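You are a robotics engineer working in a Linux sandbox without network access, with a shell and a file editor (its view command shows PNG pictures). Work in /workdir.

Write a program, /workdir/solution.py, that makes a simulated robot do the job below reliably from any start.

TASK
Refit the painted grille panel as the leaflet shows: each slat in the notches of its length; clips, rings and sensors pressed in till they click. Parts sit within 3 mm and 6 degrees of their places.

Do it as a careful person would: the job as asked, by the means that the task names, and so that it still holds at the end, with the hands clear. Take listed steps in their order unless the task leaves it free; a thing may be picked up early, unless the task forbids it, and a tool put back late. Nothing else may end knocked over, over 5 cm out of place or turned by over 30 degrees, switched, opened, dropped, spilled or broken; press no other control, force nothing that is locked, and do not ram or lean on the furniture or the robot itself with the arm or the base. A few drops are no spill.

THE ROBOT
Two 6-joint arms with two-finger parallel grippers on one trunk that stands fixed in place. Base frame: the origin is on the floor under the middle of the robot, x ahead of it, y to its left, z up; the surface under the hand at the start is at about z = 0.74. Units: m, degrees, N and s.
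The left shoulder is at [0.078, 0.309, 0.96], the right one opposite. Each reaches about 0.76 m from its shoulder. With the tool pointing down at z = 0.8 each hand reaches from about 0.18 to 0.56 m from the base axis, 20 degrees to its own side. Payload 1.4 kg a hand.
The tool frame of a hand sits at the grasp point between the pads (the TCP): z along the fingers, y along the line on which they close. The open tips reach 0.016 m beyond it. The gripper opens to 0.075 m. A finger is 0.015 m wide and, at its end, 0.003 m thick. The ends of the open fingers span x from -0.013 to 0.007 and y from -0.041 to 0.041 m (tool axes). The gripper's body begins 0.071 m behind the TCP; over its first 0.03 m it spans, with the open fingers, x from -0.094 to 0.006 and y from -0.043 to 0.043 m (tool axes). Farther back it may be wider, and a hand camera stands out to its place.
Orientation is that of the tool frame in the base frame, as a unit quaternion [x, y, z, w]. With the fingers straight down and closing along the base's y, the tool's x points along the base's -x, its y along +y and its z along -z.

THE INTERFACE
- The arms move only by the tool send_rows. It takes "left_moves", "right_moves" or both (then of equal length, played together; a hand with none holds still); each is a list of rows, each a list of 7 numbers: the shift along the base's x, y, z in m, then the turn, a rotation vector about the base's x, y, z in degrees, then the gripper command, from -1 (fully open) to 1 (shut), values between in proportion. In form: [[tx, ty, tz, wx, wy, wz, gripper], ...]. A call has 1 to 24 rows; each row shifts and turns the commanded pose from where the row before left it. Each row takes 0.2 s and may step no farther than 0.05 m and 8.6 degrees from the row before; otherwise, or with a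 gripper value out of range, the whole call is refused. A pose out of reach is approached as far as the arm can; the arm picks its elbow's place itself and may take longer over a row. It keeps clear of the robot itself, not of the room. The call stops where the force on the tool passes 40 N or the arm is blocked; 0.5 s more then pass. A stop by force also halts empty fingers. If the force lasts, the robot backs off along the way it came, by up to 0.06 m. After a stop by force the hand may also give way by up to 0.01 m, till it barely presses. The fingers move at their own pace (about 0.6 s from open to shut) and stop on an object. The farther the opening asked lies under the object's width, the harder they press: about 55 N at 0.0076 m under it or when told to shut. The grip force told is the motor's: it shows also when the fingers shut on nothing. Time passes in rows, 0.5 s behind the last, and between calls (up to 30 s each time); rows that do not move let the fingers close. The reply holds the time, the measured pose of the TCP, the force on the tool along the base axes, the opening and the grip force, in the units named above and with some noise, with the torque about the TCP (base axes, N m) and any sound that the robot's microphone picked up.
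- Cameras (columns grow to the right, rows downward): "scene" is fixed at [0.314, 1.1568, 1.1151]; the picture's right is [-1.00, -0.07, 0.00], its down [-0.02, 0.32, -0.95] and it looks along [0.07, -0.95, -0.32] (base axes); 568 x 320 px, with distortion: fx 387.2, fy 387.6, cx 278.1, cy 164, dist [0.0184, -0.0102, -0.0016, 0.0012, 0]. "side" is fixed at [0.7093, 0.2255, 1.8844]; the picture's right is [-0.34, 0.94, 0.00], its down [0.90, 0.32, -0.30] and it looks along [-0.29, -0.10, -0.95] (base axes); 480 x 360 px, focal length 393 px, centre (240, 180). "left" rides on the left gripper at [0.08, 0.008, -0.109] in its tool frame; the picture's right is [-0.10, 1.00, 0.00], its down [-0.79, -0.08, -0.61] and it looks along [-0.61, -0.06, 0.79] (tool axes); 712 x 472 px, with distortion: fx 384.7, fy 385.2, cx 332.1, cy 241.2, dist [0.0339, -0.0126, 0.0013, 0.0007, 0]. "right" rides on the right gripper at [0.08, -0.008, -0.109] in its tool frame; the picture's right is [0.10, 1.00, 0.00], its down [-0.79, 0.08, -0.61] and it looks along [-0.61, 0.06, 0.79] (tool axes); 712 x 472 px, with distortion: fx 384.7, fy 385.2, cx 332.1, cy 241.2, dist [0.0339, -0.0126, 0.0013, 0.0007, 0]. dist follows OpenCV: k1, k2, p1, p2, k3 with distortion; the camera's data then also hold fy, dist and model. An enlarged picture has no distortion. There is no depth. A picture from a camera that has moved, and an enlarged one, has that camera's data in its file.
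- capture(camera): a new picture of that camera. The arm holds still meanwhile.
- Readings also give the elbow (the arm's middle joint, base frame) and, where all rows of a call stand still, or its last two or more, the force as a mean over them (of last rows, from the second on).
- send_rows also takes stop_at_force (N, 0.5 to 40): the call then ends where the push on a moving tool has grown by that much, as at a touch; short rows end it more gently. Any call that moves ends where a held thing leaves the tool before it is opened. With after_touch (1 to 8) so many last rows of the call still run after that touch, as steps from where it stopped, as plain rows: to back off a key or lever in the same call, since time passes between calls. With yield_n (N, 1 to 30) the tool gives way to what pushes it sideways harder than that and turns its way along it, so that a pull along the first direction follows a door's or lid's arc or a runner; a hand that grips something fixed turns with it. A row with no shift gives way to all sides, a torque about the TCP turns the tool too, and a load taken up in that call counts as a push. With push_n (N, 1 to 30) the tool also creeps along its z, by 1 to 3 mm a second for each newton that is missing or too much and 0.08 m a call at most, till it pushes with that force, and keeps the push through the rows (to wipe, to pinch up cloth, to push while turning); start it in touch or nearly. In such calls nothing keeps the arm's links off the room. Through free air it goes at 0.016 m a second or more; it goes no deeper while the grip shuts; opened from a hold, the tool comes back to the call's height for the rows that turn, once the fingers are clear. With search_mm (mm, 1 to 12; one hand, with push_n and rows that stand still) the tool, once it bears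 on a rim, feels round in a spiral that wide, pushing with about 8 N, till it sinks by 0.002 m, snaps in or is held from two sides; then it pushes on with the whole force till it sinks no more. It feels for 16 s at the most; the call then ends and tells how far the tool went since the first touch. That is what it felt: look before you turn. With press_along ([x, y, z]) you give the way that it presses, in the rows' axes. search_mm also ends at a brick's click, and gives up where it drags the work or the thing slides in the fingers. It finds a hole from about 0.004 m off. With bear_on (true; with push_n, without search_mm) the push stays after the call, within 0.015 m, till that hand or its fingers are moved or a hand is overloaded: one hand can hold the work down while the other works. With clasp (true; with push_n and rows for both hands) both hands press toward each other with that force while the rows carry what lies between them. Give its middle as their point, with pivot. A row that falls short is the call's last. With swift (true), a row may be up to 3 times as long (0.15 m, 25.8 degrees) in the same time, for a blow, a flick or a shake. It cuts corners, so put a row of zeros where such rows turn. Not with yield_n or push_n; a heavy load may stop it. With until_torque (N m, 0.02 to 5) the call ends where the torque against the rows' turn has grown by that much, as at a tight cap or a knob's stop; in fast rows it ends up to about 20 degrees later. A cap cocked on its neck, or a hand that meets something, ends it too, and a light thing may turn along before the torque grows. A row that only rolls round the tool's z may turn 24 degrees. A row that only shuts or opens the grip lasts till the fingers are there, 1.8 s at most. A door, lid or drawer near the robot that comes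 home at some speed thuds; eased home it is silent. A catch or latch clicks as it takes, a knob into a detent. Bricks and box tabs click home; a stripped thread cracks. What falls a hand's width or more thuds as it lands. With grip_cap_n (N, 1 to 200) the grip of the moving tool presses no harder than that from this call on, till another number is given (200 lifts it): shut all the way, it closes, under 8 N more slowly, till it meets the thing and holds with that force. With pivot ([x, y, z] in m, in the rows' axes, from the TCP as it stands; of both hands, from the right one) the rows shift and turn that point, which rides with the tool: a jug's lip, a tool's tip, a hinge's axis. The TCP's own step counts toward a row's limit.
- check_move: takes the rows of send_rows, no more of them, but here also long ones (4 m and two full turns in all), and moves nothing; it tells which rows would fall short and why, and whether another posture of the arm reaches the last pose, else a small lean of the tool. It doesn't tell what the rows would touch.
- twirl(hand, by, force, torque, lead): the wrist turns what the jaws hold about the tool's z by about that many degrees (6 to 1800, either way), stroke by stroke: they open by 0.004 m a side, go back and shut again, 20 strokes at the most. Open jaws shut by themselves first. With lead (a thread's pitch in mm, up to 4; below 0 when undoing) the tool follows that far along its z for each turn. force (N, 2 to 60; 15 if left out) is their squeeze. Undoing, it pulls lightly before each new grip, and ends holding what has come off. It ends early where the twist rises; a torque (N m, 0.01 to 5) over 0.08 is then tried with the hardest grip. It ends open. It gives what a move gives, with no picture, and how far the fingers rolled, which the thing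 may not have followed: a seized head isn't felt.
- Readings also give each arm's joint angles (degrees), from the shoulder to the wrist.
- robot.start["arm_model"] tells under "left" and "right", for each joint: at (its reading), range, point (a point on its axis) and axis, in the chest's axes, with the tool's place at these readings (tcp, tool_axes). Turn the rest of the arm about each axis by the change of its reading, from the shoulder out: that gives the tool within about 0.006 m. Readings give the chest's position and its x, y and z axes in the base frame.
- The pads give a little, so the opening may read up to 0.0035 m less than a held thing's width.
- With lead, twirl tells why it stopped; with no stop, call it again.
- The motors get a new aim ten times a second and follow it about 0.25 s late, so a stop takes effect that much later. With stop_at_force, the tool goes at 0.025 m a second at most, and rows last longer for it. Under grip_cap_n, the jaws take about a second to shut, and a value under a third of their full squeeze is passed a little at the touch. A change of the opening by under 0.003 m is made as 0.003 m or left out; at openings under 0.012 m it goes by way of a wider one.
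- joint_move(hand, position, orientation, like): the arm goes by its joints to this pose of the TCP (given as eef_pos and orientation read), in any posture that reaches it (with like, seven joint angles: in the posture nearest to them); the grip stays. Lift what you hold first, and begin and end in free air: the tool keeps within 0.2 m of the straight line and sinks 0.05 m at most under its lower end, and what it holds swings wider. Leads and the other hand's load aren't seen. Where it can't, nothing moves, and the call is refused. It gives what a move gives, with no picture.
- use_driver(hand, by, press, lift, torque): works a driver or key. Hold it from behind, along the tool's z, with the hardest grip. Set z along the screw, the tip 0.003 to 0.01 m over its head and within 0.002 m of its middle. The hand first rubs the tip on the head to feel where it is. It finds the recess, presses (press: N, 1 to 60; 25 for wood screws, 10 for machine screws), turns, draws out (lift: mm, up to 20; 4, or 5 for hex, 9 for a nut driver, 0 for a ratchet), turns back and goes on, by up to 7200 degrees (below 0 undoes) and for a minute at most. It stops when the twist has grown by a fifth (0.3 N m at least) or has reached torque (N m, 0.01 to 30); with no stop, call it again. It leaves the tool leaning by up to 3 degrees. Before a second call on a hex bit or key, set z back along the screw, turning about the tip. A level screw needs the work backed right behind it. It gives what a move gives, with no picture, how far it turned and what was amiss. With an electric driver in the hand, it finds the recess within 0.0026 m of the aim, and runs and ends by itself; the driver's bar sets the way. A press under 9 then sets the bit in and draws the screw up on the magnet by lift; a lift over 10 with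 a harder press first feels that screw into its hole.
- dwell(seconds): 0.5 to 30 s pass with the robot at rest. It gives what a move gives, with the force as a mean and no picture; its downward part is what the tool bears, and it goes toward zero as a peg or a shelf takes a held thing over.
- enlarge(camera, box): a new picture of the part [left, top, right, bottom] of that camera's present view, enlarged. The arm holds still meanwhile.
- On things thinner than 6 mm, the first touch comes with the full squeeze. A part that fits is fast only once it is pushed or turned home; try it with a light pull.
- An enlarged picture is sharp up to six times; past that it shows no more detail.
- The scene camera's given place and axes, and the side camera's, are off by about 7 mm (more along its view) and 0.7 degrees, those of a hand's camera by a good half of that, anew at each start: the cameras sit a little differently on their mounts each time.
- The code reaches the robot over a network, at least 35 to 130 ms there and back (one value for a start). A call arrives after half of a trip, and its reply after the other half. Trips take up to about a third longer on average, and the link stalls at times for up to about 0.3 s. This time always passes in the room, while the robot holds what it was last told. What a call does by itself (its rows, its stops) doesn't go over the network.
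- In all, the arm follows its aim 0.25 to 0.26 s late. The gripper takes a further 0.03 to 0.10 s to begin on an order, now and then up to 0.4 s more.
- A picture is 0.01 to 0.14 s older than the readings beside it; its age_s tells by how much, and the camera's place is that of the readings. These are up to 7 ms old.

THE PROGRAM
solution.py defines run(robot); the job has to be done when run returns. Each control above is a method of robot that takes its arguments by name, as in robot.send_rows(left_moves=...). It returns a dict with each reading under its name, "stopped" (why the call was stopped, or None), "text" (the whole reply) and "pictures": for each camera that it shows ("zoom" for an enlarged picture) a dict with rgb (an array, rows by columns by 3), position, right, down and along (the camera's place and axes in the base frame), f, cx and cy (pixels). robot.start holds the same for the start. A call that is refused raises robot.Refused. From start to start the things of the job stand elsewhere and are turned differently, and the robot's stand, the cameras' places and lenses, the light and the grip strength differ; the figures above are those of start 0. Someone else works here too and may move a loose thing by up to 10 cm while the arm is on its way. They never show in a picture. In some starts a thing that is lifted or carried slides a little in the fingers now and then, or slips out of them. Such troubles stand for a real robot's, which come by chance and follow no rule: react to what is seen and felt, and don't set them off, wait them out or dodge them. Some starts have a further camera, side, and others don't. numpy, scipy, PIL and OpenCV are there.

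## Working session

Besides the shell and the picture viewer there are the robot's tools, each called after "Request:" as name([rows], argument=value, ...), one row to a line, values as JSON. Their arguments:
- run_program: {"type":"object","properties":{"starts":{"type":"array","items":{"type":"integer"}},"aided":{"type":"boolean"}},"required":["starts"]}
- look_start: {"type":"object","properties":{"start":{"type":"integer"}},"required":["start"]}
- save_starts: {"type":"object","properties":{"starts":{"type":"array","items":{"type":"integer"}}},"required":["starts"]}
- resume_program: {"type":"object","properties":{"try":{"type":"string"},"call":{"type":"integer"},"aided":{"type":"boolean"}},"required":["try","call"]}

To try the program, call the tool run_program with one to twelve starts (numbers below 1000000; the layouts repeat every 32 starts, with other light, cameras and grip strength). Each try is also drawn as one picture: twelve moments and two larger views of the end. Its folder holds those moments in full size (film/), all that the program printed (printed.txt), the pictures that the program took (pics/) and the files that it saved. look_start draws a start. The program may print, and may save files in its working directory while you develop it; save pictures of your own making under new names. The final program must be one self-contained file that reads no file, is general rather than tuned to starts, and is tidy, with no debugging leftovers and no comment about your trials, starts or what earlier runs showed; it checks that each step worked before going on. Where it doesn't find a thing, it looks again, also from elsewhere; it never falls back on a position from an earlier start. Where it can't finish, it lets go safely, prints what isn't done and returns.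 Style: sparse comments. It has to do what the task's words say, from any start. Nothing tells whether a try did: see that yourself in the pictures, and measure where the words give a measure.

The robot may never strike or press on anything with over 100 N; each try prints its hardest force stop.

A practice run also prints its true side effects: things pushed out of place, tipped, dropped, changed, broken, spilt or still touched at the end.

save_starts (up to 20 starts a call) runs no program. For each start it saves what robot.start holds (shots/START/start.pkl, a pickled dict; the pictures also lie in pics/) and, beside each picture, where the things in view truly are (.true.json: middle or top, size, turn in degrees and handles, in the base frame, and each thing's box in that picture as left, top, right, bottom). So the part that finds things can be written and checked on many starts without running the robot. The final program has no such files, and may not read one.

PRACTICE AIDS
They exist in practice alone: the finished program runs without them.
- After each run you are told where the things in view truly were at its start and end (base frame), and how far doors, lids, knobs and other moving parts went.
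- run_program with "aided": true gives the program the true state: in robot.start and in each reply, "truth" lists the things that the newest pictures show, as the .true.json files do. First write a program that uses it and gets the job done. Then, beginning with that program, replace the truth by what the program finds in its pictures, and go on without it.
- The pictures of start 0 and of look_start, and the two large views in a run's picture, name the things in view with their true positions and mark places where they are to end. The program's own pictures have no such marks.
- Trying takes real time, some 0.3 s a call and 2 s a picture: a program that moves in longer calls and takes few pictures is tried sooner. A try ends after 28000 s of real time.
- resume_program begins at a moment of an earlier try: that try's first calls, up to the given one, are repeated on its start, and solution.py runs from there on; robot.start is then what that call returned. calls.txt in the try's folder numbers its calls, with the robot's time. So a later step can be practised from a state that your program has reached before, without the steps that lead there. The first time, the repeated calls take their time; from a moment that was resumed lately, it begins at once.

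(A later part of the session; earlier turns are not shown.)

```bash
cd /workdir && wc -l src/*.py && cat src/e_arm.py && cat build.py
```

```text
   108 src/a_geom.py
   357 src/b_shapes.py
   284 src/c_vision.py
   310 src/d_search.py
   269 src/e_arm.py
   106 src/f_plan.py
   261 src/g_bench.py
   167 src/h_grasp.py
   392 src/i_hands.py
   181 src/j_job.py
  2435 total


# ---------------------------------------------------------------- kinematics and its calibration

class Chain:
    """An arm's kinematics, for many poses at once. Angles: azimuth, shoulder, elbow, wrist pitch, wrist swing, roll."""

    def __init__(self, model, chest):
        joints = [k for k, (low, high) in enumerate(model["range"]) if high > low]
        points = apply(chest, np.array(model["point"])[joints])
        axes = unit(np.array(model["axis"])[joints] @ chest[:3, :3].T)
        tool = chest @ frame(model["tool_axes"], model["tcp"])
        wrist = points[5] + axes[5] * ((points[4] - points[5]) @ axes[5])
        self.base = np.r_[points[0, :2], points[1, 2]]
        self.offset = norm(points[1] - self.base)
        self.links = np.array([norm(points[2] - points[1]), norm(points[3] - points[2]), norm(wrist - points[3])])
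        self.wrist = apply(inv(tool), wrist)
        at = self.angles(tool)[0]
        turned = self.pose(at + 0.01 * np.eye(6))
        signs = np.sign([gap(tool, T)[3:] @ axis for T, axis in zip(turned, axes)])
        spans = (np.array(model["range"])[joints] - np.array(model["at"])[joints, None]) * DEG
        self.limits = np.sort(at[:, None] + signs[:, None] * spans, 1)

    def joints(self, q):
        """Where the elbow, the wrist's pitch joint and the wrist's middle are."""
        pitch = np.cumsum(q[..., 1:4], -1)
        out, up = self.offset + np.cumsum(self.links * np.sin(pitch), -1), np.cumsum(self.links * np.cos(pitch), -1)
        return self.base + np.stack([out * np.cos(q[..., :1]), out * np.sin(q[..., :1]), up], -1)

    def pose(self, q):
        T = turn(2, q[..., 0]) @ turn(1, q[..., 1:4].sum(-1)) @ turn(0, q[..., 4]) @ turn(2, q[..., 5])
        T[..., :3, 3] = self.joints(q)[..., 2, :] - T[..., :3, :3] @ self.wrist
        return T

    def angles(self, T):
        """The angles for poses, or for the nearest ones in reach, and by how much those fall short."""
        wrist = T[..., :3, 3] + T[..., :3, :3] @ self.wrist - self.base
        azimuth = np.arctan2(wrist[..., 1], wrist[..., 0])
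        M = turn(2, -azimuth) @ T
        pitch = np.arctan2(M[..., 0, 2], M[..., 2, 2]) % (2 * np.pi)
        upper, fore, last = self.links
        out = np.hypot(wrist[..., 0], wrist[..., 1]) - self.offset - last * np.sin(pitch)
        up = wrist[..., 2] - last * np.cos(pitch)
        longest = np.sqrt(upper ** 2 + fore ** 2 + 2 * upper * fore * np.cos(4 * DEG))
        length = np.minimum(np.hypot(out, up), longest)
        elbow = np.arccos(np.clip((length ** 2 - upper ** 2 - fore ** 2) / (2 * upper * fore), -1, 1))
        shoulder = np.arctan2(out, up) - np.arctan2(fore * np.sin(elbow), upper + fore * np.cos(elbow))
        swing, roll = -np.arcsin(np.clip(M[..., 1, 2], -1, 1)), np.arctan2(M[..., 1, 0], M[..., 1, 1])
        return np.stack([azimuth, shoulder, elbow, pitch - shoulder - elbow, swing, roll], -1), np.hypot(out, up) - length

    def slack(self, q):
        """How far the joint that is nearest to its limit is from it; a straight elbow counts as a limit."""
        return np.minimum(np.minimum(q - self.limits[:, 0], self.limits[:, 1] - q).min(-1), q[..., 2] - 10 * DEG)


UNMODELLED = np.diag([(0.7 * MM) ** 2] * 3 + [(0.13 * DEG) ** 2] * 3)


def weight_moments(q):
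    lean = np.sin(np.cumsum(q[..., 1:4], -1)) * (0.76, 0.47, 0.15)
    return np.cumsum(lean[..., ::-1], -1)[..., ::-1]


class Calibration:
    """Where the panel stands, and each arm's joint offsets, sag and camera mount, fitted to all views of the panel."""

    def __init__(self, chains):
        self.chains = chains
        self.slots = {side: slice(6 + 15 * k, 21 + 15 * k) for k, side in enumerate(chains)}
        self.mounts = {}
        self.views = []
        self.prior = np.r_[0.5, 0.15, 0.77, 0, 0, 0, np.zeros(30)]
        arm = np.r_[[2 * DEG] * 6, [0.8 * DEG] * 3, [0.7 * MM] * 3, [0.25 * DEG] * 3]
        self.sigma = np.r_[0.3, 0.3, 3 * MM, 0.1 * DEG, 0.1 * DEG, 20 * DEG, arm, arm]
        self.values = self.prior.copy()
        self.spread = np.diag(self.sigma)

    def panel(self, values=None):
        return nudge(np.eye(4), (self.values if values is None else values)[:6])

    def mount(self, side, values=None):
        """The camera's pose in the tool frame. It is only turned about the fingertips, which so stay where they are seen."""
        own = (self.values if values is None else values)[self.slots[side]]
        return moved(self.mounts[side], np.r_[0, 0, 0, own[12:]], 15 * MM * UP)

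    def offsets(self, side, q, values=None):
        own = (self.values if values is None else values)[self.slots[side]]
        result = np.zeros(q.shape) + own[:6]
        result[..., 1:4] += own[6:9] * weight_moments(q)
        return result

    def tool(self, side, q, values=None):
        """The true pose in the world for angles as they are read."""
        own = (self.values if values is None else values)[self.slots[side]]
        return inv(self.panel(values)) @ self.chains[side].pose(q + self.offsets(side, q, values)) @ shift(*own[9:12])

    def angles(self, side, T):
        q, short = self.chains[side].angles(self.panel() @ T @ shift(*-self.values[self.slots[side]][9:12]))
        return q - self.offsets(side, q - self.offsets(side, q)), short

    def misses(self, values):
        result = np.zeros((len(self.views), 6))
        for side in self.mounts:
            own = [k for k, view in enumerate(self.views) if view[0] == side]
            if own:
                q, seen, weights = (np.array([self.views[k][column] for k in own]) for column in (1, 2, 3))
                model = self.tool(side, q, values) @ self.mount(side, values)
                result[own] = (weights @ gap(model, seen)[..., None])[..., 0]
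        return result

    def add(self, side, q, camera, cov):
        self.views.append((side, q, camera, np.linalg.inv(np.linalg.cholesky(cov + UNMODELLED))))
        for attempt in range(3):
            misses = self.misses(self.values)
            trust = 1 / np.sqrt(1 + (misses ** 2).sum(1, keepdims=True) / (40 if attempt else 4000))
            J = np.array([((self.misses(self.values + step) - misses) * trust).ravel() * 1e3 for step in np.diag(self.sigma) / 1e3]).T
            pull = J.T @ (misses * trust).ravel() + (self.values - self.prior) / self.sigma
            cov = np.linalg.inv(J.T @ J + np.eye(len(pull)))
            self.values = self.values - self.sigma * (cov @ pull)
        self.spread = self.sigma[:, None] * np.linalg.cholesky(cov)

    def doubt(self, side, q, play=0.0):
        """The covariance of the camera's pose as it is reckoned for these angles, if each has so much play."""
        poses = [self.tool(side, q, values) @ self.mount(side, values) for values in self.values + self.spread.T / 100]
        poses += list(self.tool(side, q + play / 100 * np.eye(6)) @ self.mount(side))
        J = gap(self.tool(side, q) @ self.mount(side), np.array(poses)) * 100
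        return J.T @ J + UNMODELLED


# ---------------------------------------------------------------- an arm

OPEN = 75 * MM


class Trouble(Exception):
    """A step didn't go as planned."""


class Gone(Trouble):
    """A part is no longer where it was."""

    def __init__(self, part, why):
        super().__init__(f"a {part.kind.name} {why}")
        self.part = part


class Arm:
    """Moves in the world's frame. Rows always start from the pose as read, so each move also mends the last one's error."""

    def __init__(self, robot, side, calibration):
        self.robot, self.side, self.calibration = robot, side, calibration
        self.chain = calibration.chains[side]
        self.take(robot.start)
        self.opening = self.width
        self.lens = robot.start["pictures"][side]
        self.nominal_mount = inv(self.read) @ camera_pose(self.lens)
        calibration.mounts[side] = self.nominal_mount
        self.error = np.zeros(6)
        self.clicked = False
        self.load, self.hold, self.origin = None, None, None
        self.failures = []

    def take(self, reply):
        self.read = pose(Rotation.from_quat(reply[self.side + "_orientation"]).as_matrix(), reply[self.side + "_eef_pos"])
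        self.q = self.chain.angles(self.read)[0]
        self.width = reply[self.side + "_gripper_width"]
        self.force = np.array(reply[self.side + "_contact_force"])  # dev

    @property
    def mount(self):
        return self.calibration.mount(self.side)

    @property
    def tool(self):
        return nudge(self.calibration.tool(self.side, self.q), self.error)

    @property
    def base(self):
        return apply(inv(self.calibration.panel()), self.chain.base)

    def reach(self, poses):
        return np.linalg.norm(poses[:, :2, 3] - self.base[:2], axis=1)

    def send(self, steps, **options):
        """Plays steps (shift, turn) as rows. Returns why they were stopped, or None."""
        grip = float(np.clip(1 - 2 * self.opening / OPEN, -1, 1))
        rows = [[*map(float, step[:3]), *map(float, step[3:] / DEG), grip] for step in np.asarray(steps, float)]
        for batch in batches(rows, 24):
            try:
                reply = self.robot.send_rows(**{self.side + "_moves": batch}, **options)
            except self.robot.Refused as refusal:
                raise Trouble(f"a move was refused: {refusal}")
            self.take(reply)
            self.clicked |= any(sound in str(reply.get("heard")) for sound in ("snap", "click"))
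            if "heard" in reply:  # dev
                note("heard", reply["heard"])
            if self.load is not None:
                self.load.T = self.tool @ self.hold
                if self.width < 3 * MM or "left the tool" in str(reply["stopped"]):
                    part, self.load = self.load, None
                    raise Gone(part, "slipped out of the fingers")
            if reply["stopped"] or "out of reach" in reply["text"]:
                note("stopped", reply["stopped"])
                return reply["stopped"] or "out of reach"
        return None

    def readings(self, poses):
        return self.chain.pose(self.calibration.angles(self.side, np.array([nudge(T, -self.error) for T in poses]))[0])

    def steps(self, legs, pace=35 * MM):
        """Steps along legs of poses, with a halt between one leg and the next. A load is carried gently."""
        steps, here = [], self.read
        pace, swing = (pace, 7 * DEG) if self.load is None else (min(pace, 18 * MM), 4.5 * DEG)
        for leg in legs:
            aims = np.concatenate([[here], self.readings(leg)])
            moves = gap(aims[:-1], aims[1:])
            times = np.r_[0, np.cumsum(np.maximum(np.linalg.norm(moves[:, :3], axis=1) / pace, np.linalg.norm(moves[:, 3:], axis=1) / swing) + 1e-6)]
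            marks = np.interp(np.linspace(0, times[-1], int(np.ceil(times[-1])) + 1), times, np.arange(len(aims)))
            index = np.minimum(marks.astype(int), len(moves) - 1)
            aims = np.array([nudge(aims[k], (mark - k) * moves[k]) for k, mark in zip(index, marks)])
            steps += [np.zeros(6)] * bool(steps) + list(gap(aims[:-1], aims[1:]))
            here = aims[-1]
        return steps

    def move(self, *poses, pace=35 * MM, **options):
        return self.send(self.steps([[T] for T in poses], pace), **options)

    def trace(self, poses):
        """A row for each pose after the first, which stands for the present command. For moves in contact."""
        aims = self.readings(poses)
        return self.send(gap(aims[:-1], aims[1:]))

    def press(self, force):
        self.send(np.zeros((4, 6)), push_n=force, press_along=[0, 0, -1])

    def settle(self, T, within=0.5 * MM, lever=0.06, tries=4):
        """Moves to T and mends what the joints' friction leaves over. An angle counts as its arc at lever."""
        for _ in range(tries):
            miss = gap(self.tool, T)
            if norm(miss[:3]) < within and norm(miss[3:]) * lever < within:
                break
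            if self.move(T):
                raise Trouble("the hand was stopped on its way")

    def withdraw(self, T):
        """Moves out of contact to T. After a push the command lies deep under the hand, so this may take several moves."""
        for _ in range(4):
            if self.move(T, pace=10 * MM) == "out of reach" or norm(gap(self.tool, T)[:3]) < 4 * MM:
                break

    def grip(self, opening):
        self.opening = min(opening, OPEN)
        self.send([np.zeros(6)])

    def picture(self, box=None):
        if box is None:
            return self.robot.capture(camera=self.side)["pictures"][self.side]
        return self.robot.enlarge(camera=self.side, box=[float(edge) for edge in box])["pictures"]["zoom"]

    def view(self, picture):
        view = View(picture, self.tool @ self.mount, [(hand_shape(self.width), inv(self.mount))])
        view.source = self.side, self.q
        return view

    def look(self):
        picture = self.picture()
        self.read = camera_pose(picture) @ inv(self.nominal_mount)
        self.q = self.chain.angles(self.read)[0]
        return self.view(picture)
"""build.py [exp.py | final]: core.py for offline use; solution.py = core + harness + experiment, or the final program."""
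import glob,sys,re
src=''.join(open(f).read() for f in sorted(glob.glob('/workdir/src/[a-z]_*.py')))
dev=src+open('/workdir/harness.py').read()
open('/workdir/core.py','w').write(dev)
if 'final' in sys.argv:
    out=''.join(l for l in src.splitlines(True) if not re.match(r'\s*(note|keep)\(',l) and not l.rstrip().endswith('# dev'))
    compile(out,'solution.py','exec')
    open('/workdir/solution.py','w').write(out)
elif len(sys.argv)>1:
    open('/workdir/solution.py','w').write(dev+'\n\n'+open(sys.argv[1]).read())
```

```bash
cd /workdir && cat src/i_hands.py
```

```text
# ---------------------------------------------------------------- taking and putting parts

AIMS = grid(span(7 * MM, 0.5 * MM), span(7 * MM, 0.5 * MM))

# Stages of laying a long part in (mm and degrees): rows, the first end's height, the slant, that end's shifts along and aside, the swing.
INTO_NOTCH = np.array([(0, 14, 4.5, 19, 4, 0), (3, 4.5, 4.5, 19, 4, 0), (5, 4.5, 4.5, 7, 4, 0), (10, 4.5, 4.5, 3, -10, 0),
                       (4, 2, 4.5, -4, 0, 0), (2, 2, 4.5, -4, 0, 0)])
ONTO_BOSS = np.array([(0, 8, 9, -3, 0, 0), (5, 4.3, 9, -3, 0.9, 0), (3, 3.7, 9, -2, -1.3, 0), (3, 3.3, 9, -1, 1.4, 0),
                      (3, 2.9, 9, 0, -1.6, 0), (3, 2.5, 9, 1.3, 1.7, 0), (3, 2, 9, 2.6, -1.9, 0), (4, 1.5, 9, 4, 0.5, 0)])
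LOWERING = np.array([(4, 0.5, 3.6, 0, 0, 0), (3, 0, 3.2, 0, 0, 0.6), (4, 0, 2.7, 0, 0, -0.8), (4, -0.5, 2.2, 0, 0, 1),
                     (5, -1, 1.6, 0, 0, -1.5), (8, -1, 1, 0, 0, 2.4), (12, -1, 0.3, 0, 0, -3.5), (14, -1, -0.5, 0, 0, 4),
                     (8, -1.5, -1.2, 0, 0, 0), (4, -3, 0, 0, 0, 0)])


def row_by_row(stages):
    times = np.cumsum(stages[:, 0])
    return np.array([np.interp(np.arange(times[0], times[-1] + 1), times, column) for column in stages[:, 1:].T]).T


def way_out(tool, height):
    """The tool's pose once it has risen, along its pads, till the fingertips are at this height."""
    up = unit(UP - tool[:3, 1] * tool[2, 1])
    return shift(*up * (height - apply(tool, TIP_CORNERS)[:, 2].min())) @ tool


def enters(tips):
    """How likely a part whose tip comes down at each of tips is to enter a seat that lies at each of AIMS."""
    return 1 / (1 + (np.linalg.norm(tips[..., None, :] - AIMS, axis=-1) / (1.4 * MM)) ** 6)


class Hands(Bench):
    def others(self, part):
        return self.fixtures() + self.placed(part)

    def refute(self, part, why="isn't where it was"):
        self.refuted.append(part)
        raise Gone(part, why)

    def identify(self, part, kinds):
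        """Tells a slat's length from a view that shows both of its ends."""
        views, doubted = [], False
        for _ in range(4):
            corners = part.middle + apply(spin(heading(part.T[:3, 0])), grid((-0.15, 0.15), (-0.02, 0.02), [0]))
            views.append(self.view_of(corners, 0.27, unlike=views))
            best, *rest = sorted((fit_resting(views[-1], kind, part.T, self.others(part), 10 * MM) for kind in kinds), key=lambda seen: -seen.score)
            note("identify", [(s.kind.name, round(s.score, 2), round(s.sight, 2)) for s in [best] + rest])
            keep("ident%d" % _REC.n, (pack(views[-1]), best.kind.name, best.T))
            if best.score < (0.4 if doubted else 0.15):
                self.refute(part)
            if best.score < 0.4:
                doubted = True
                continue
            part.kind, part.T = best.kind, raised(best.T, part.T[2, 3] - best.T[2, 3])
            if best.sight > 0.97 and all(best.score > 1.12 * other.score for other in rest):
                return
        raise Gone(part, "can't be told from the others")

    def spot(self, arm, part):
        """Measures a resting part from close by. Its apparent size mends the hand's height."""
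        view = self.look(arm)
        rise = 1.5 if part.kind.round else 0.3 if view.located or part.kind in SLATS else 2
        seen = fit_resting(view, part.kind, part.T, self.others(part), 12 * MM, rise * MM, any_way=False)
        if seen.score < 0.6:
            seen = fit_resting(view, part.kind, part.T, self.others(part), 12 * MM, rise * MM)
        note("spot", part.kind.name, round(seen.score, 2), getattr(seen, "dev", ""), "moved", ((seen.middle - part.middle) / MM).round(1), view.located)
        keep("spot%d" % _REC.n, (pack(view), part.kind.name, seen.T, part.T))
        leeway = 0.1 if part.astray or part.kind in SLATS else 0
        if seen.edges < 0.5 - leeway or seen.score < 0.25 - leeway:
            arm.failures.append(arm.tool)
            self.refute(part)
        higher = seen.middle[2] - part.middle[2]
        part.T, part.score = raised(seen.T, -higher), max(seen.score, part.score)
        arm.error[2] -= higher

    def approach(self, arm, part, prices):
        """Brings the open hand over a part, and returns the pose to grip at."""
        G, own = grips(part.kind)
        limit = np.inf
        for look in range(4):
            if prices is None:
                cost, poses, openings = seizings(arm, part, self.relief())
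            else:
                cost, poses, openings = takings(arm, part.kind, part.T, G, self.relief())
                cost = cost + own + prices
            if not cost.min() < limit:
                break
            limit = min(limit, cost.min() + 5)
            k = (cost + look * np.linalg.norm(gap(arm.tool, poses)[:, 3:], axis=1) / (5 * DEG)).argmin()
            hover = way_out(poses[k], max(part.corners[:, 2].max() + 14 * MM, TALLEST + 3 * MM))
            miss = gap(arm.tool, hover)
            note("take", arm.side, part.kind.name, "cost", round(cost[k], 1), "tilt", attitude(poses[k]), "miss", (miss / UNITS).round(1))
            if look and norm(miss[:3]) < 14 * MM and norm(miss[3:]) < 12 * DEG:
                if openings[k] != arm.opening:
                    arm.grip(openings[k])
                arm.settle(hover, 1.2 * MM, tries=2)
                return poses[k]
            self.travel(arm, hover, openings[k])
            self.spot(arm, part)
        arm.failures.append(arm.tool)
        raise Trouble(f"a {part.kind.name} can't be reached as planned")

    def take(self, arm, part, prices=None):
        """Lifts a part. prices: what each of its usual grips will cost afterwards; without them any grip will do."""
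        goal = self.approach(arm, part, prices)
        hover, opening = arm.tool, arm.opening
        least, most = (0.6 * opening - 7 * MM, opening - 6 * MM) if prices is None else part.kind.width + np.array([-4.5, 0.4]) * MM
        blocked = arm.move(goal, pace=10 * MM) or gap(goal, arm.tool)[2] > 6 * MM
        if not blocked:
            arm.settle(goal, 1.0 * MM, tries=2)
            note("at part", (gap(arm.tool, goal) / UNITS).round(1))
            arm.grip(0)
            note("gripped", round(arm.width / MM, 1))
            if part.kind is TRIM and arm.width > most + 1.5 * MM:
                # The pads have caught its plate, so the hand is lower than reckoned.
                arm.grip(opening)
                arm.error[2] -= 3.5 * MM
                arm.settle(goal, 1.0 * MM, tries=2)
                arm.grip(0)
                note("gripped again", round(arm.width / MM, 1))
        if blocked or not least < arm.width < most:
            arm.grip(opening)
            arm.withdraw(hover)
            arm.failures.append(goal)
            raise Gone(part, "wasn't gripped")
        hold = inv(arm.tool) @ part.T
        hold = hold if prices is None and part.kind.round else squared(part.kind, hold)
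        arm.load, arm.hold, arm.origin = part, hold, arm.tool
        if prices is None or part.astray:
            with contextlib.suppress(Trouble):
                arm.origin = self.room_for(arm, part, hold, arm.tool @ hold)
        arm.move(raised(arm.tool, 25 * MM), pace=10 * MM)
        self.check_hold(arm, first=True)

    def check_hold(self, arm, first=False):
        """Measures how the part lies in the hand. Returns whether the panel showed where the hand is."""
        view, part = self.look(arm), arm.load
        tool = view.T @ inv(arm.mount)
        pads, start = apply(tool, PADS), tool @ arm.hold
        if part.kind.round:
            sigma = np.array([1.5 * MM, 0.5 * MM, 1.2 * MM, 0.7 * DEG, 2 * DEG, 0.7 * DEG])
        else:
            sigma = np.array([1.0 * MM, 0.4 * MM, 0.3 * MM, 0.4 * DEG, 0.2 * DEG, 0.5 * DEG])
        fit = refine([view], part.shape, start, scatter(tool, sigma * (1 if first else 0.5)), pads, self.others(part))
        if fit.score < 0.6:
            swivel = 8 if part.kind.round else 1 if part.kind in SLATS else 4
            slid = pin_down([view], part.shape, start, scatter(tool, (4 * MM, 0.6 * MM, 3 * MM, DEG, swivel * DEG, DEG)), pads, self.others(part), 0.9)
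            note("SLID?", round(fit.score, 2), fit.count, round(slid.score, 2), slid.count)
            if slid.score > max(fit.score + 0.2, 0.55) and slid.count > 0.6 * fit.count:
                fit = slid
        note("hold", round(fit.score, 2), fit.count, (gap(shift(*PADS), inv(tool) @ fit.T @ inv(arm.hold) @ shift(*PADS)) / UNITS).round(1), "width", round(arm.width / MM, 1), view.located)
        keep("hold%d" % _REC.n, (pack(view), part.kind.name, fit.T, start))
        if fit.score < 0.33:
            arm.failures.append(arm.origin)
            raise Trouble(f"a {part.kind.name} lies askew in the fingers")
        part.T, arm.hold = fit.T, inv(tool) @ fit.T
        tell(self, part)  # dev
        return view.located

    def present(self, arm, place, posed, dip=0):
        """Brings the held part to posed(its pose at place), and returns that pose at place, dipped by so many degrees at most."""
        part, target = arm.load, None
        relief = self.relief(part)
        for look in range(4):
            if target is None or np.isinf(berth(arm, raised(target, 3.5 * MM)[None] @ inv(arm.hold), part.kind.width + 4 * MM, relief)[0]):
                cost, poses = puttings(arm, part.kind, raised(place, 2.5 * MM), inv(arm.hold)[None], relief, span(dip, 3))
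                note("put", round(cost[0], 1), attitude(poses[0]))
                if np.isinf(cost[0]):
                    arm.failures.append(arm.origin)
                    raise Trouble(f"a {part.kind.name} can't be put in place with this hold")
                target = poses[0] @ arm.hold
                target[:3, 3] = place[:3, 3]
            goal = posed(target) @ inv(arm.hold)
            miss = gap(arm.tool, goal)
            note("present", "miss", (miss / UNITS).round(1))
            if look and norm(miss[:3]) < 6 * MM and norm(miss[3:]) < 3 * DEG:
                break
            if norm(miss[:3]) < 20 * MM and norm(miss[3:]) < 15 * DEG:
                arm.move(goal)
            else:
                self.travel(arm, goal)
            if not self.check_hold(arm) and any(place is seat for seat in part.kind.seats):
                arm.move(raised(goal, 35 * MM))
                self.look(arm)
                arm.move(posed(target) @ inv(arm.hold))
        return target

    def lay_in(self, arm, seat):
        """A long part goes in slanted, first with the end under the camera. A slat's end slides along the window's edge till its
        notch catches it, a trim's is rocked onto its boss. The other end is swung while it sinks, till it drops."""
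        part, kind = arm.load, arm.load.kind
        inset, entering = (6, INTO_NOTCH) if kind in SLATS else (12.25, ONTO_BOSS)
        end = shift(kind.ends[1, 0] + inset * MM)

        def posed(target, height, slant, along, aside, swing):
            return target @ end @ shift(along * MM, aside * MM, height * MM) @ spin(swing * DEG) @ turn(1, -slant * DEG) @ inv(end)

        for offset in (0, 0, 2, -2, 0):
            target = self.present(arm, seat, lambda target: raised(posed(target, *entering[0, 1:]), 4 * MM))
            stages = entering * (1, 1, 1, 1, np.sign(target[0, 1]), 1) + (0, 0, 0, 0, offset, 0)
            poses = [posed(target, *stance) @ inv(arm.hold) for stance in row_by_row(stages)]
            arm.move(raised(poses[0], 2 * MM))
            arm.settle(poses[0], 1.0 * MM, lever=0.12, tries=3)
            stopped = arm.trace(poses)
            along, aside, height = (inv(target @ end) @ part.T @ end)[:3, 3] / MM
            note("ENTERED", kind.name, np.round((along, aside, height), 1), (gap(poses[-1], arm.tool) / UNITS).round(1), arm.force)
            tell(self, arm.load)  # dev
            if not stopped and (kind is TRIM or max(along, height) < 6):
                stages = np.vstack([stages[-1], LOWERING + np.array([0, 0, 0, along - 3, aside, 0]) * (kind in SLATS)])
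                poses = [posed(target, *stance) @ inv(arm.hold) for stance in row_by_row(stages)]
                stopped = arm.trace(poses)
                note("HEIGHT", kind.name, round(gap(target @ inv(arm.hold), arm.tool)[2] / MM, 1), (gap(target, arm.load.T) / UNITS).round(1), arm.force)
                tell(self, arm.load)  # dev
                if not stopped and gap(target @ inv(arm.hold), arm.tool)[2] < 3 * MM:
                    arm.trace([poses[-1], raised(arm.tool, -1 * MM)])
                    return
            arm.withdraw(raised(arm.tool, kind.entry + 8 * MM - gap(target @ inv(arm.hold), arm.tool)[2]))
        arm.failures.append(arm.tool)
        raise Trouble(f"a {kind.name} won't go in")

    def sink(self, arm, goal, heights):
        """Lowers the hand towards goal by stages, circling a little, for as long as it follows. Returns its height over goal."""
        s = np.linspace(0, 1, 9)
        circling = 0.9 * MM * np.sin(np.pi * s) * [np.cos(3 * np.pi * s), np.sin(3 * np.pi * s)]
        for high, low in zip(heights, heights[1:]):
            stopped = arm.trace(shift(*circling, high + s * (low - high)) @ goal)
            height = gap(goal, arm.tool)[2]
            note("    sink", round(low / MM, 1), (gap(goal, arm.tool) / UNITS).round(1), arm.force)
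            if stopped or height > low + 2.6 * MM:
                break
        if not stopped and height > low + 1.5 * MM:
            arm.trace([raised(goal, low), raised(goal, height - 1 * MM)])
        return height

    def feel_in(self, arm, seat):
        """A round part is dipped where it is likeliest to go in, given where earlier dips met the rim.
        The doubt is greatest along the camera's ray, and a tilted hand creeps ahead as it sinks."""
        kind = arm.load.kind
        untried = np.ones(len(AIMS))
        heights = np.r_[kind.entry + 2 * MM, np.linspace(kind.entry - 5 * MM, 0.5 * MM, 1 + int(np.ceil((kind.entry - 5.5 * MM) / (5 * MM))))]
        axes = []
        for dip in range(12):
            if dip % 3 == 0:
                target = self.present(arm, seat, lambda target: raised(target, kind.entry + 7 * MM), dip=9)
                axes.append(arm.hold[:3, 2])
                if angle_between(axes[0], axes[-1]) > 6 * DEG:
                    raise Trouble(f"a {kind.name} has turned in the fingers")
                ray = unit(seat[:3, 3] - apply(arm.tool, arm.mount[:3, 3]))[:2]
                spread = np.linalg.cholesky((1.5 * MM) ** 2 * np.eye(2) + (3 * MM) ** 2 * np.outer(ray, ray))
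                likely = (1 + (np.linalg.solve(spread, (AIMS + 1.2 * MM * arm.tool[:2, 2]).T) ** 2).sum(0)) ** -2
            aim = AIMS[(enters(AIMS) @ (likely * untried)).argmax()]
            goal = shift(*aim) @ target @ inv(arm.hold)
            arm.move(raised(goal, kind.entry + 3.5 * MM))
            arm.settle(raised(goal, heights[0]), 0.7 * MM, tries=3)
            untried *= 1 - 0.85 * enters(arm.load.T[:2, 3] - seat[:2, 3])
            note("  dip", dip, (aim / MM).round(1), (gap(goal, arm.tool) / UNITS).round(1))
            height = self.sink(arm, goal, heights)
            note("HEIGHT", kind.name, round(height / MM, 1))
            tell(self, arm.load)  # dev
            if height < 5 * MM:
                return
            arm.move(raised(arm.tool, kind.entry + 3.5 * MM - height))
        arm.failures.append(arm.tool)
        raise Trouble(f"a {kind.name} won't go in")

    def push(self, part, force):
        """Presses with the fingertips on a part that stands in its seat. Returns whether it clicked."""
        relief = self.relief(part)
        options = [(*pushings(arm, part, relief), arm) for arm in self.arms]
        cost, goal, opening, arm = min(options, key=lambda option: option[0] + (option[3].side in self.parked))
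        note("push", arm.side, round(cost, 1), attitude(goal))
        if np.isinf(cost):
            raise Trouble(f"a {part.kind.name} can't be pressed")
        hover = raised(goal, 22 * MM)
        self.travel(arm, hover, opening)
        if not self.sits(part, [self.look(arm)]):
            self.confirm(part)
            self.travel(arm, hover, opening)
            self.look(arm)
        arm.move(raised(goal, 10 * MM))
        arm.settle(raised(goal, 8 * MM), 0.8 * MM, tries=2)
        arm.clicked = False
        arm.press(force)
        note("  pushed", (gap(goal, arm.tool) / UNITS).round(1), arm.clicked, arm.force)
        tell(self, part)  # dev
        arm.withdraw(hover)
        return arm.clicked

    def let_go(self, arm):
        part, arm.load = arm.load, None
        arm.grip(arm.width + 8.5 * MM)
        arm.withdraw(way_out(arm.tool, part.corners[:, 2].max() + 14 * MM))

    def free_places(self, part, rest, turns):
        """Poses on the table, among the parts' first places and in so many turns of 30 degrees, with room round the part."""
        relief = self.relief(part)
        room = cv2.distanceTransform((relief.maps[0] == 0).astype(np.uint8), cv2.DIST_L2, 3) * MM
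        points, places = grid(span(0.4, 0.02), span(0.6, 0.02)), []
        for T in spin(30 * DEG * np.arange(turns)) @ rest:
            outlines = points[:, None] + apply(T, part.shape.points)[:, :2]
            inside = (outlines @ self.table[:, :2].T + self.table[:, 2]).max((1, 2)) < 0
            clear = inside * room[tuple(((outlines - relief.LOW) / MM).astype(int).T)].min(0)
            enough = np.clip(0.7 * clear.max(), 12 * MM, (32 if part.kind.round else 18) * MM)
            places += [shift(x, y, TABLE) @ T for x, y in thinned(points[clear > enough], 24)]
        return np.reshape(places, (-1, 4, 4))

    def room_for(self, arm, part, hold, T):
        """The tool's pose for laying a part on a free place, with the same side up as at T."""
        poses = self.free_places(part, part.kind.grounded(pose(T[:3, :3])), 12) @ inv(hold)
        cost = berth(arm, poses, part.kind.width + 14 * MM, self.relief(part)) + np.abs(arm.reach(poses) - 0.36) / (40 * MM)
        if not np.isfinite(cost).any():
            raise Trouble(f"there is no room for a {part.kind.name}")
        return poses[cost.argmin()]

    def hand_over(self, giver, taker):
        """Passes the held part to the other hand, in a grip with which that can lay it down the right way up."""
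        part = giver.load
        cost, meet, grip = meeting(giver, taker, self.relief(part))
        note("meeting", round(cost, 1))
        if np.isinf(cost):
            giver.failures.append(giver.origin)
            raise Trouble(f"a {part.kind.name} can't be turned over")
        origin = self.room_for(taker, part, inv(grip), UPRIGHT)
        self.travel(giver, meet)
        giver.failures.append(meet)
        self.parked.discard(taker.side)
        self.follow(taker, part.T @ grip @ shift(0, 0, -BACK_OFF), min(part.kind.width + 24 * MM, OPEN))
        for distance, doubt in ((50 * MM, 1), (28 * MM, 0.4)):
            taker.move(part.T @ grip @ shift(0, 0, -distance), pace=15 * MM)
            view = taker.look()
            cov = np.diag([6 * MM * doubt] * 3 + [4 * DEG * doubt] * 3) ** 2
            fit = pin_down([view], part.shape, part.T, cov, part.middle, [(hand_shape(giver.width), giver.tool)], 0.9)
            note("offered", round(fit.score, 2), fit.count, (gap(part.T, fit.T) / UNITS).round(1))
            keep("hold%d" % _REC.n, (pack(view), part.kind.name, fit.T, part.T))
            part.T = fit.T if fit.score > 0.45 else part.T
        if not taker.move(part.T @ grip, pace=10 * MM):
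            taker.settle(part.T @ grip, 1.0 * MM, tries=2)
            taker.grip(0)
            note("taken over", round(taker.width / MM, 1))
        if not abs(taker.width - part.kind.width) < 5 * MM:
            taker.grip(part.kind.width + 24 * MM)
            taker.move(taker.tool @ shift(0, 0, -BACK_OFF), pace=15 * MM)
            raise Trouble(f"a {part.kind.name} wasn't taken over")
        giver.load = None
        taker.load, taker.hold, taker.origin = part, squared(part.kind, inv(taker.tool) @ part.T), origin
        giver.grip(giver.width + 16 * MM)
        giver.move(giver.tool @ shift(0, 0, -BACK_OFF / 2), pace=10 * MM)
        taker.move(taker.tool @ shift(0, 0, -BACK_OFF))

    def put_back(self, arm):
        """Lays the held part down where it was taken, or on the free place that was chosen for it."""
        part = arm.load
        self.travel(arm, raised(arm.origin, 30 * MM))
        sunk = max(TABLE - apply(arm.origin @ arm.hold, part.shape.hull)[:, 2].min(), 0)
        arm.move(raised(arm.origin, sunk + 4 * MM), pace=8 * MM)
        arm.move(raised(arm.origin, sunk), pace=2 * MM)
        self.let_go(arm)
        raise Gone(part, "was put back")

    def lay_down(self, arm, place):
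        part = arm.load
        target = self.present(arm, place, lambda target: raised(target, 20 * MM), dip=30 * part.kind.round)
        target = raised(target, TABLE - apply(target, part.shape.hull)[:, 2].min())
        arm.move(raised(target, 3 * MM) @ inv(arm.hold), pace=8 * MM)
        arm.move(raised(target, -1 * MM) @ inv(arm.hold), pace=2 * MM)
        note("  laid down", (gap(target, part.T) / UNITS).round(1), arm.force)
        self.let_go(arm)
        part.T, part.astray = place, False

    def sits(self, part, views):
        """Whether the views show the part in its seat, rather than on the rim or elsewhere."""
        kind, others = part.kind, self.others(part)
        sigma = (MM, MM, 2 * MM, 2 * DEG, 2 * DEG, DEG) if kind.round else (0.6 * MM, 0.6 * MM, MM, 0.5 * DEG, 0.3 * DEG, 0.3 * DEG)
        seated = refine(views, part.shape, part.T, scatter(part.T, sigma), None, others)
        sigma = (2 * MM, 2 * MM, 5 * MM, 5 * DEG, 5 * DEG, DEG) if kind.round else (2 * MM, 2 * MM, 4 * MM, 0.5 * DEG, 2 * DEG, 0.8 * DEG)
        free = pin_down(views, part.shape, part.T, scatter(part.T, sigma), part.middle, others)
        best = free if free.score > seated.score + 0.06 else seated
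        like = np.mean([likeness(view, part.shape, best.T, others)[0] for view in views])
        note("SITS", kind.name, [(round(f.score, 2), f.count, round(kind.apart(f.T, part.T) / MM, 1)) for f in (seated, free)], round(like, 2), [v.located for v in views])
        keep("seat%d" % _REC.n, (pack(views[-1]), kind.name, best.T, part.T, [pack(v) for v in views[:-1]], [(p.kind.name, p.T) for p in self.parts if p is not part]))
        tell(self, part)  # dev
        return best.score * like > (0.3 if kind in SLATS else 0.4) and kind.apart(best.T, part.T) < kind.entry / 2

    def confirm(self, part):
        """Looks at a part in its seat from two sides, and from a third if these leave a doubt."""
        views = []
        for _ in range(3):
            views.append(self.view_of(apply(part.T, 1.1 * part.shape.hull), 0.25, unlike=views, axis=part.T[:3, 0] * (not part.kind.round)))
            if len(views) > 1 and self.sits(part, views[-2:]):
                return
        raise Gone(part, "isn't in its seat")
```

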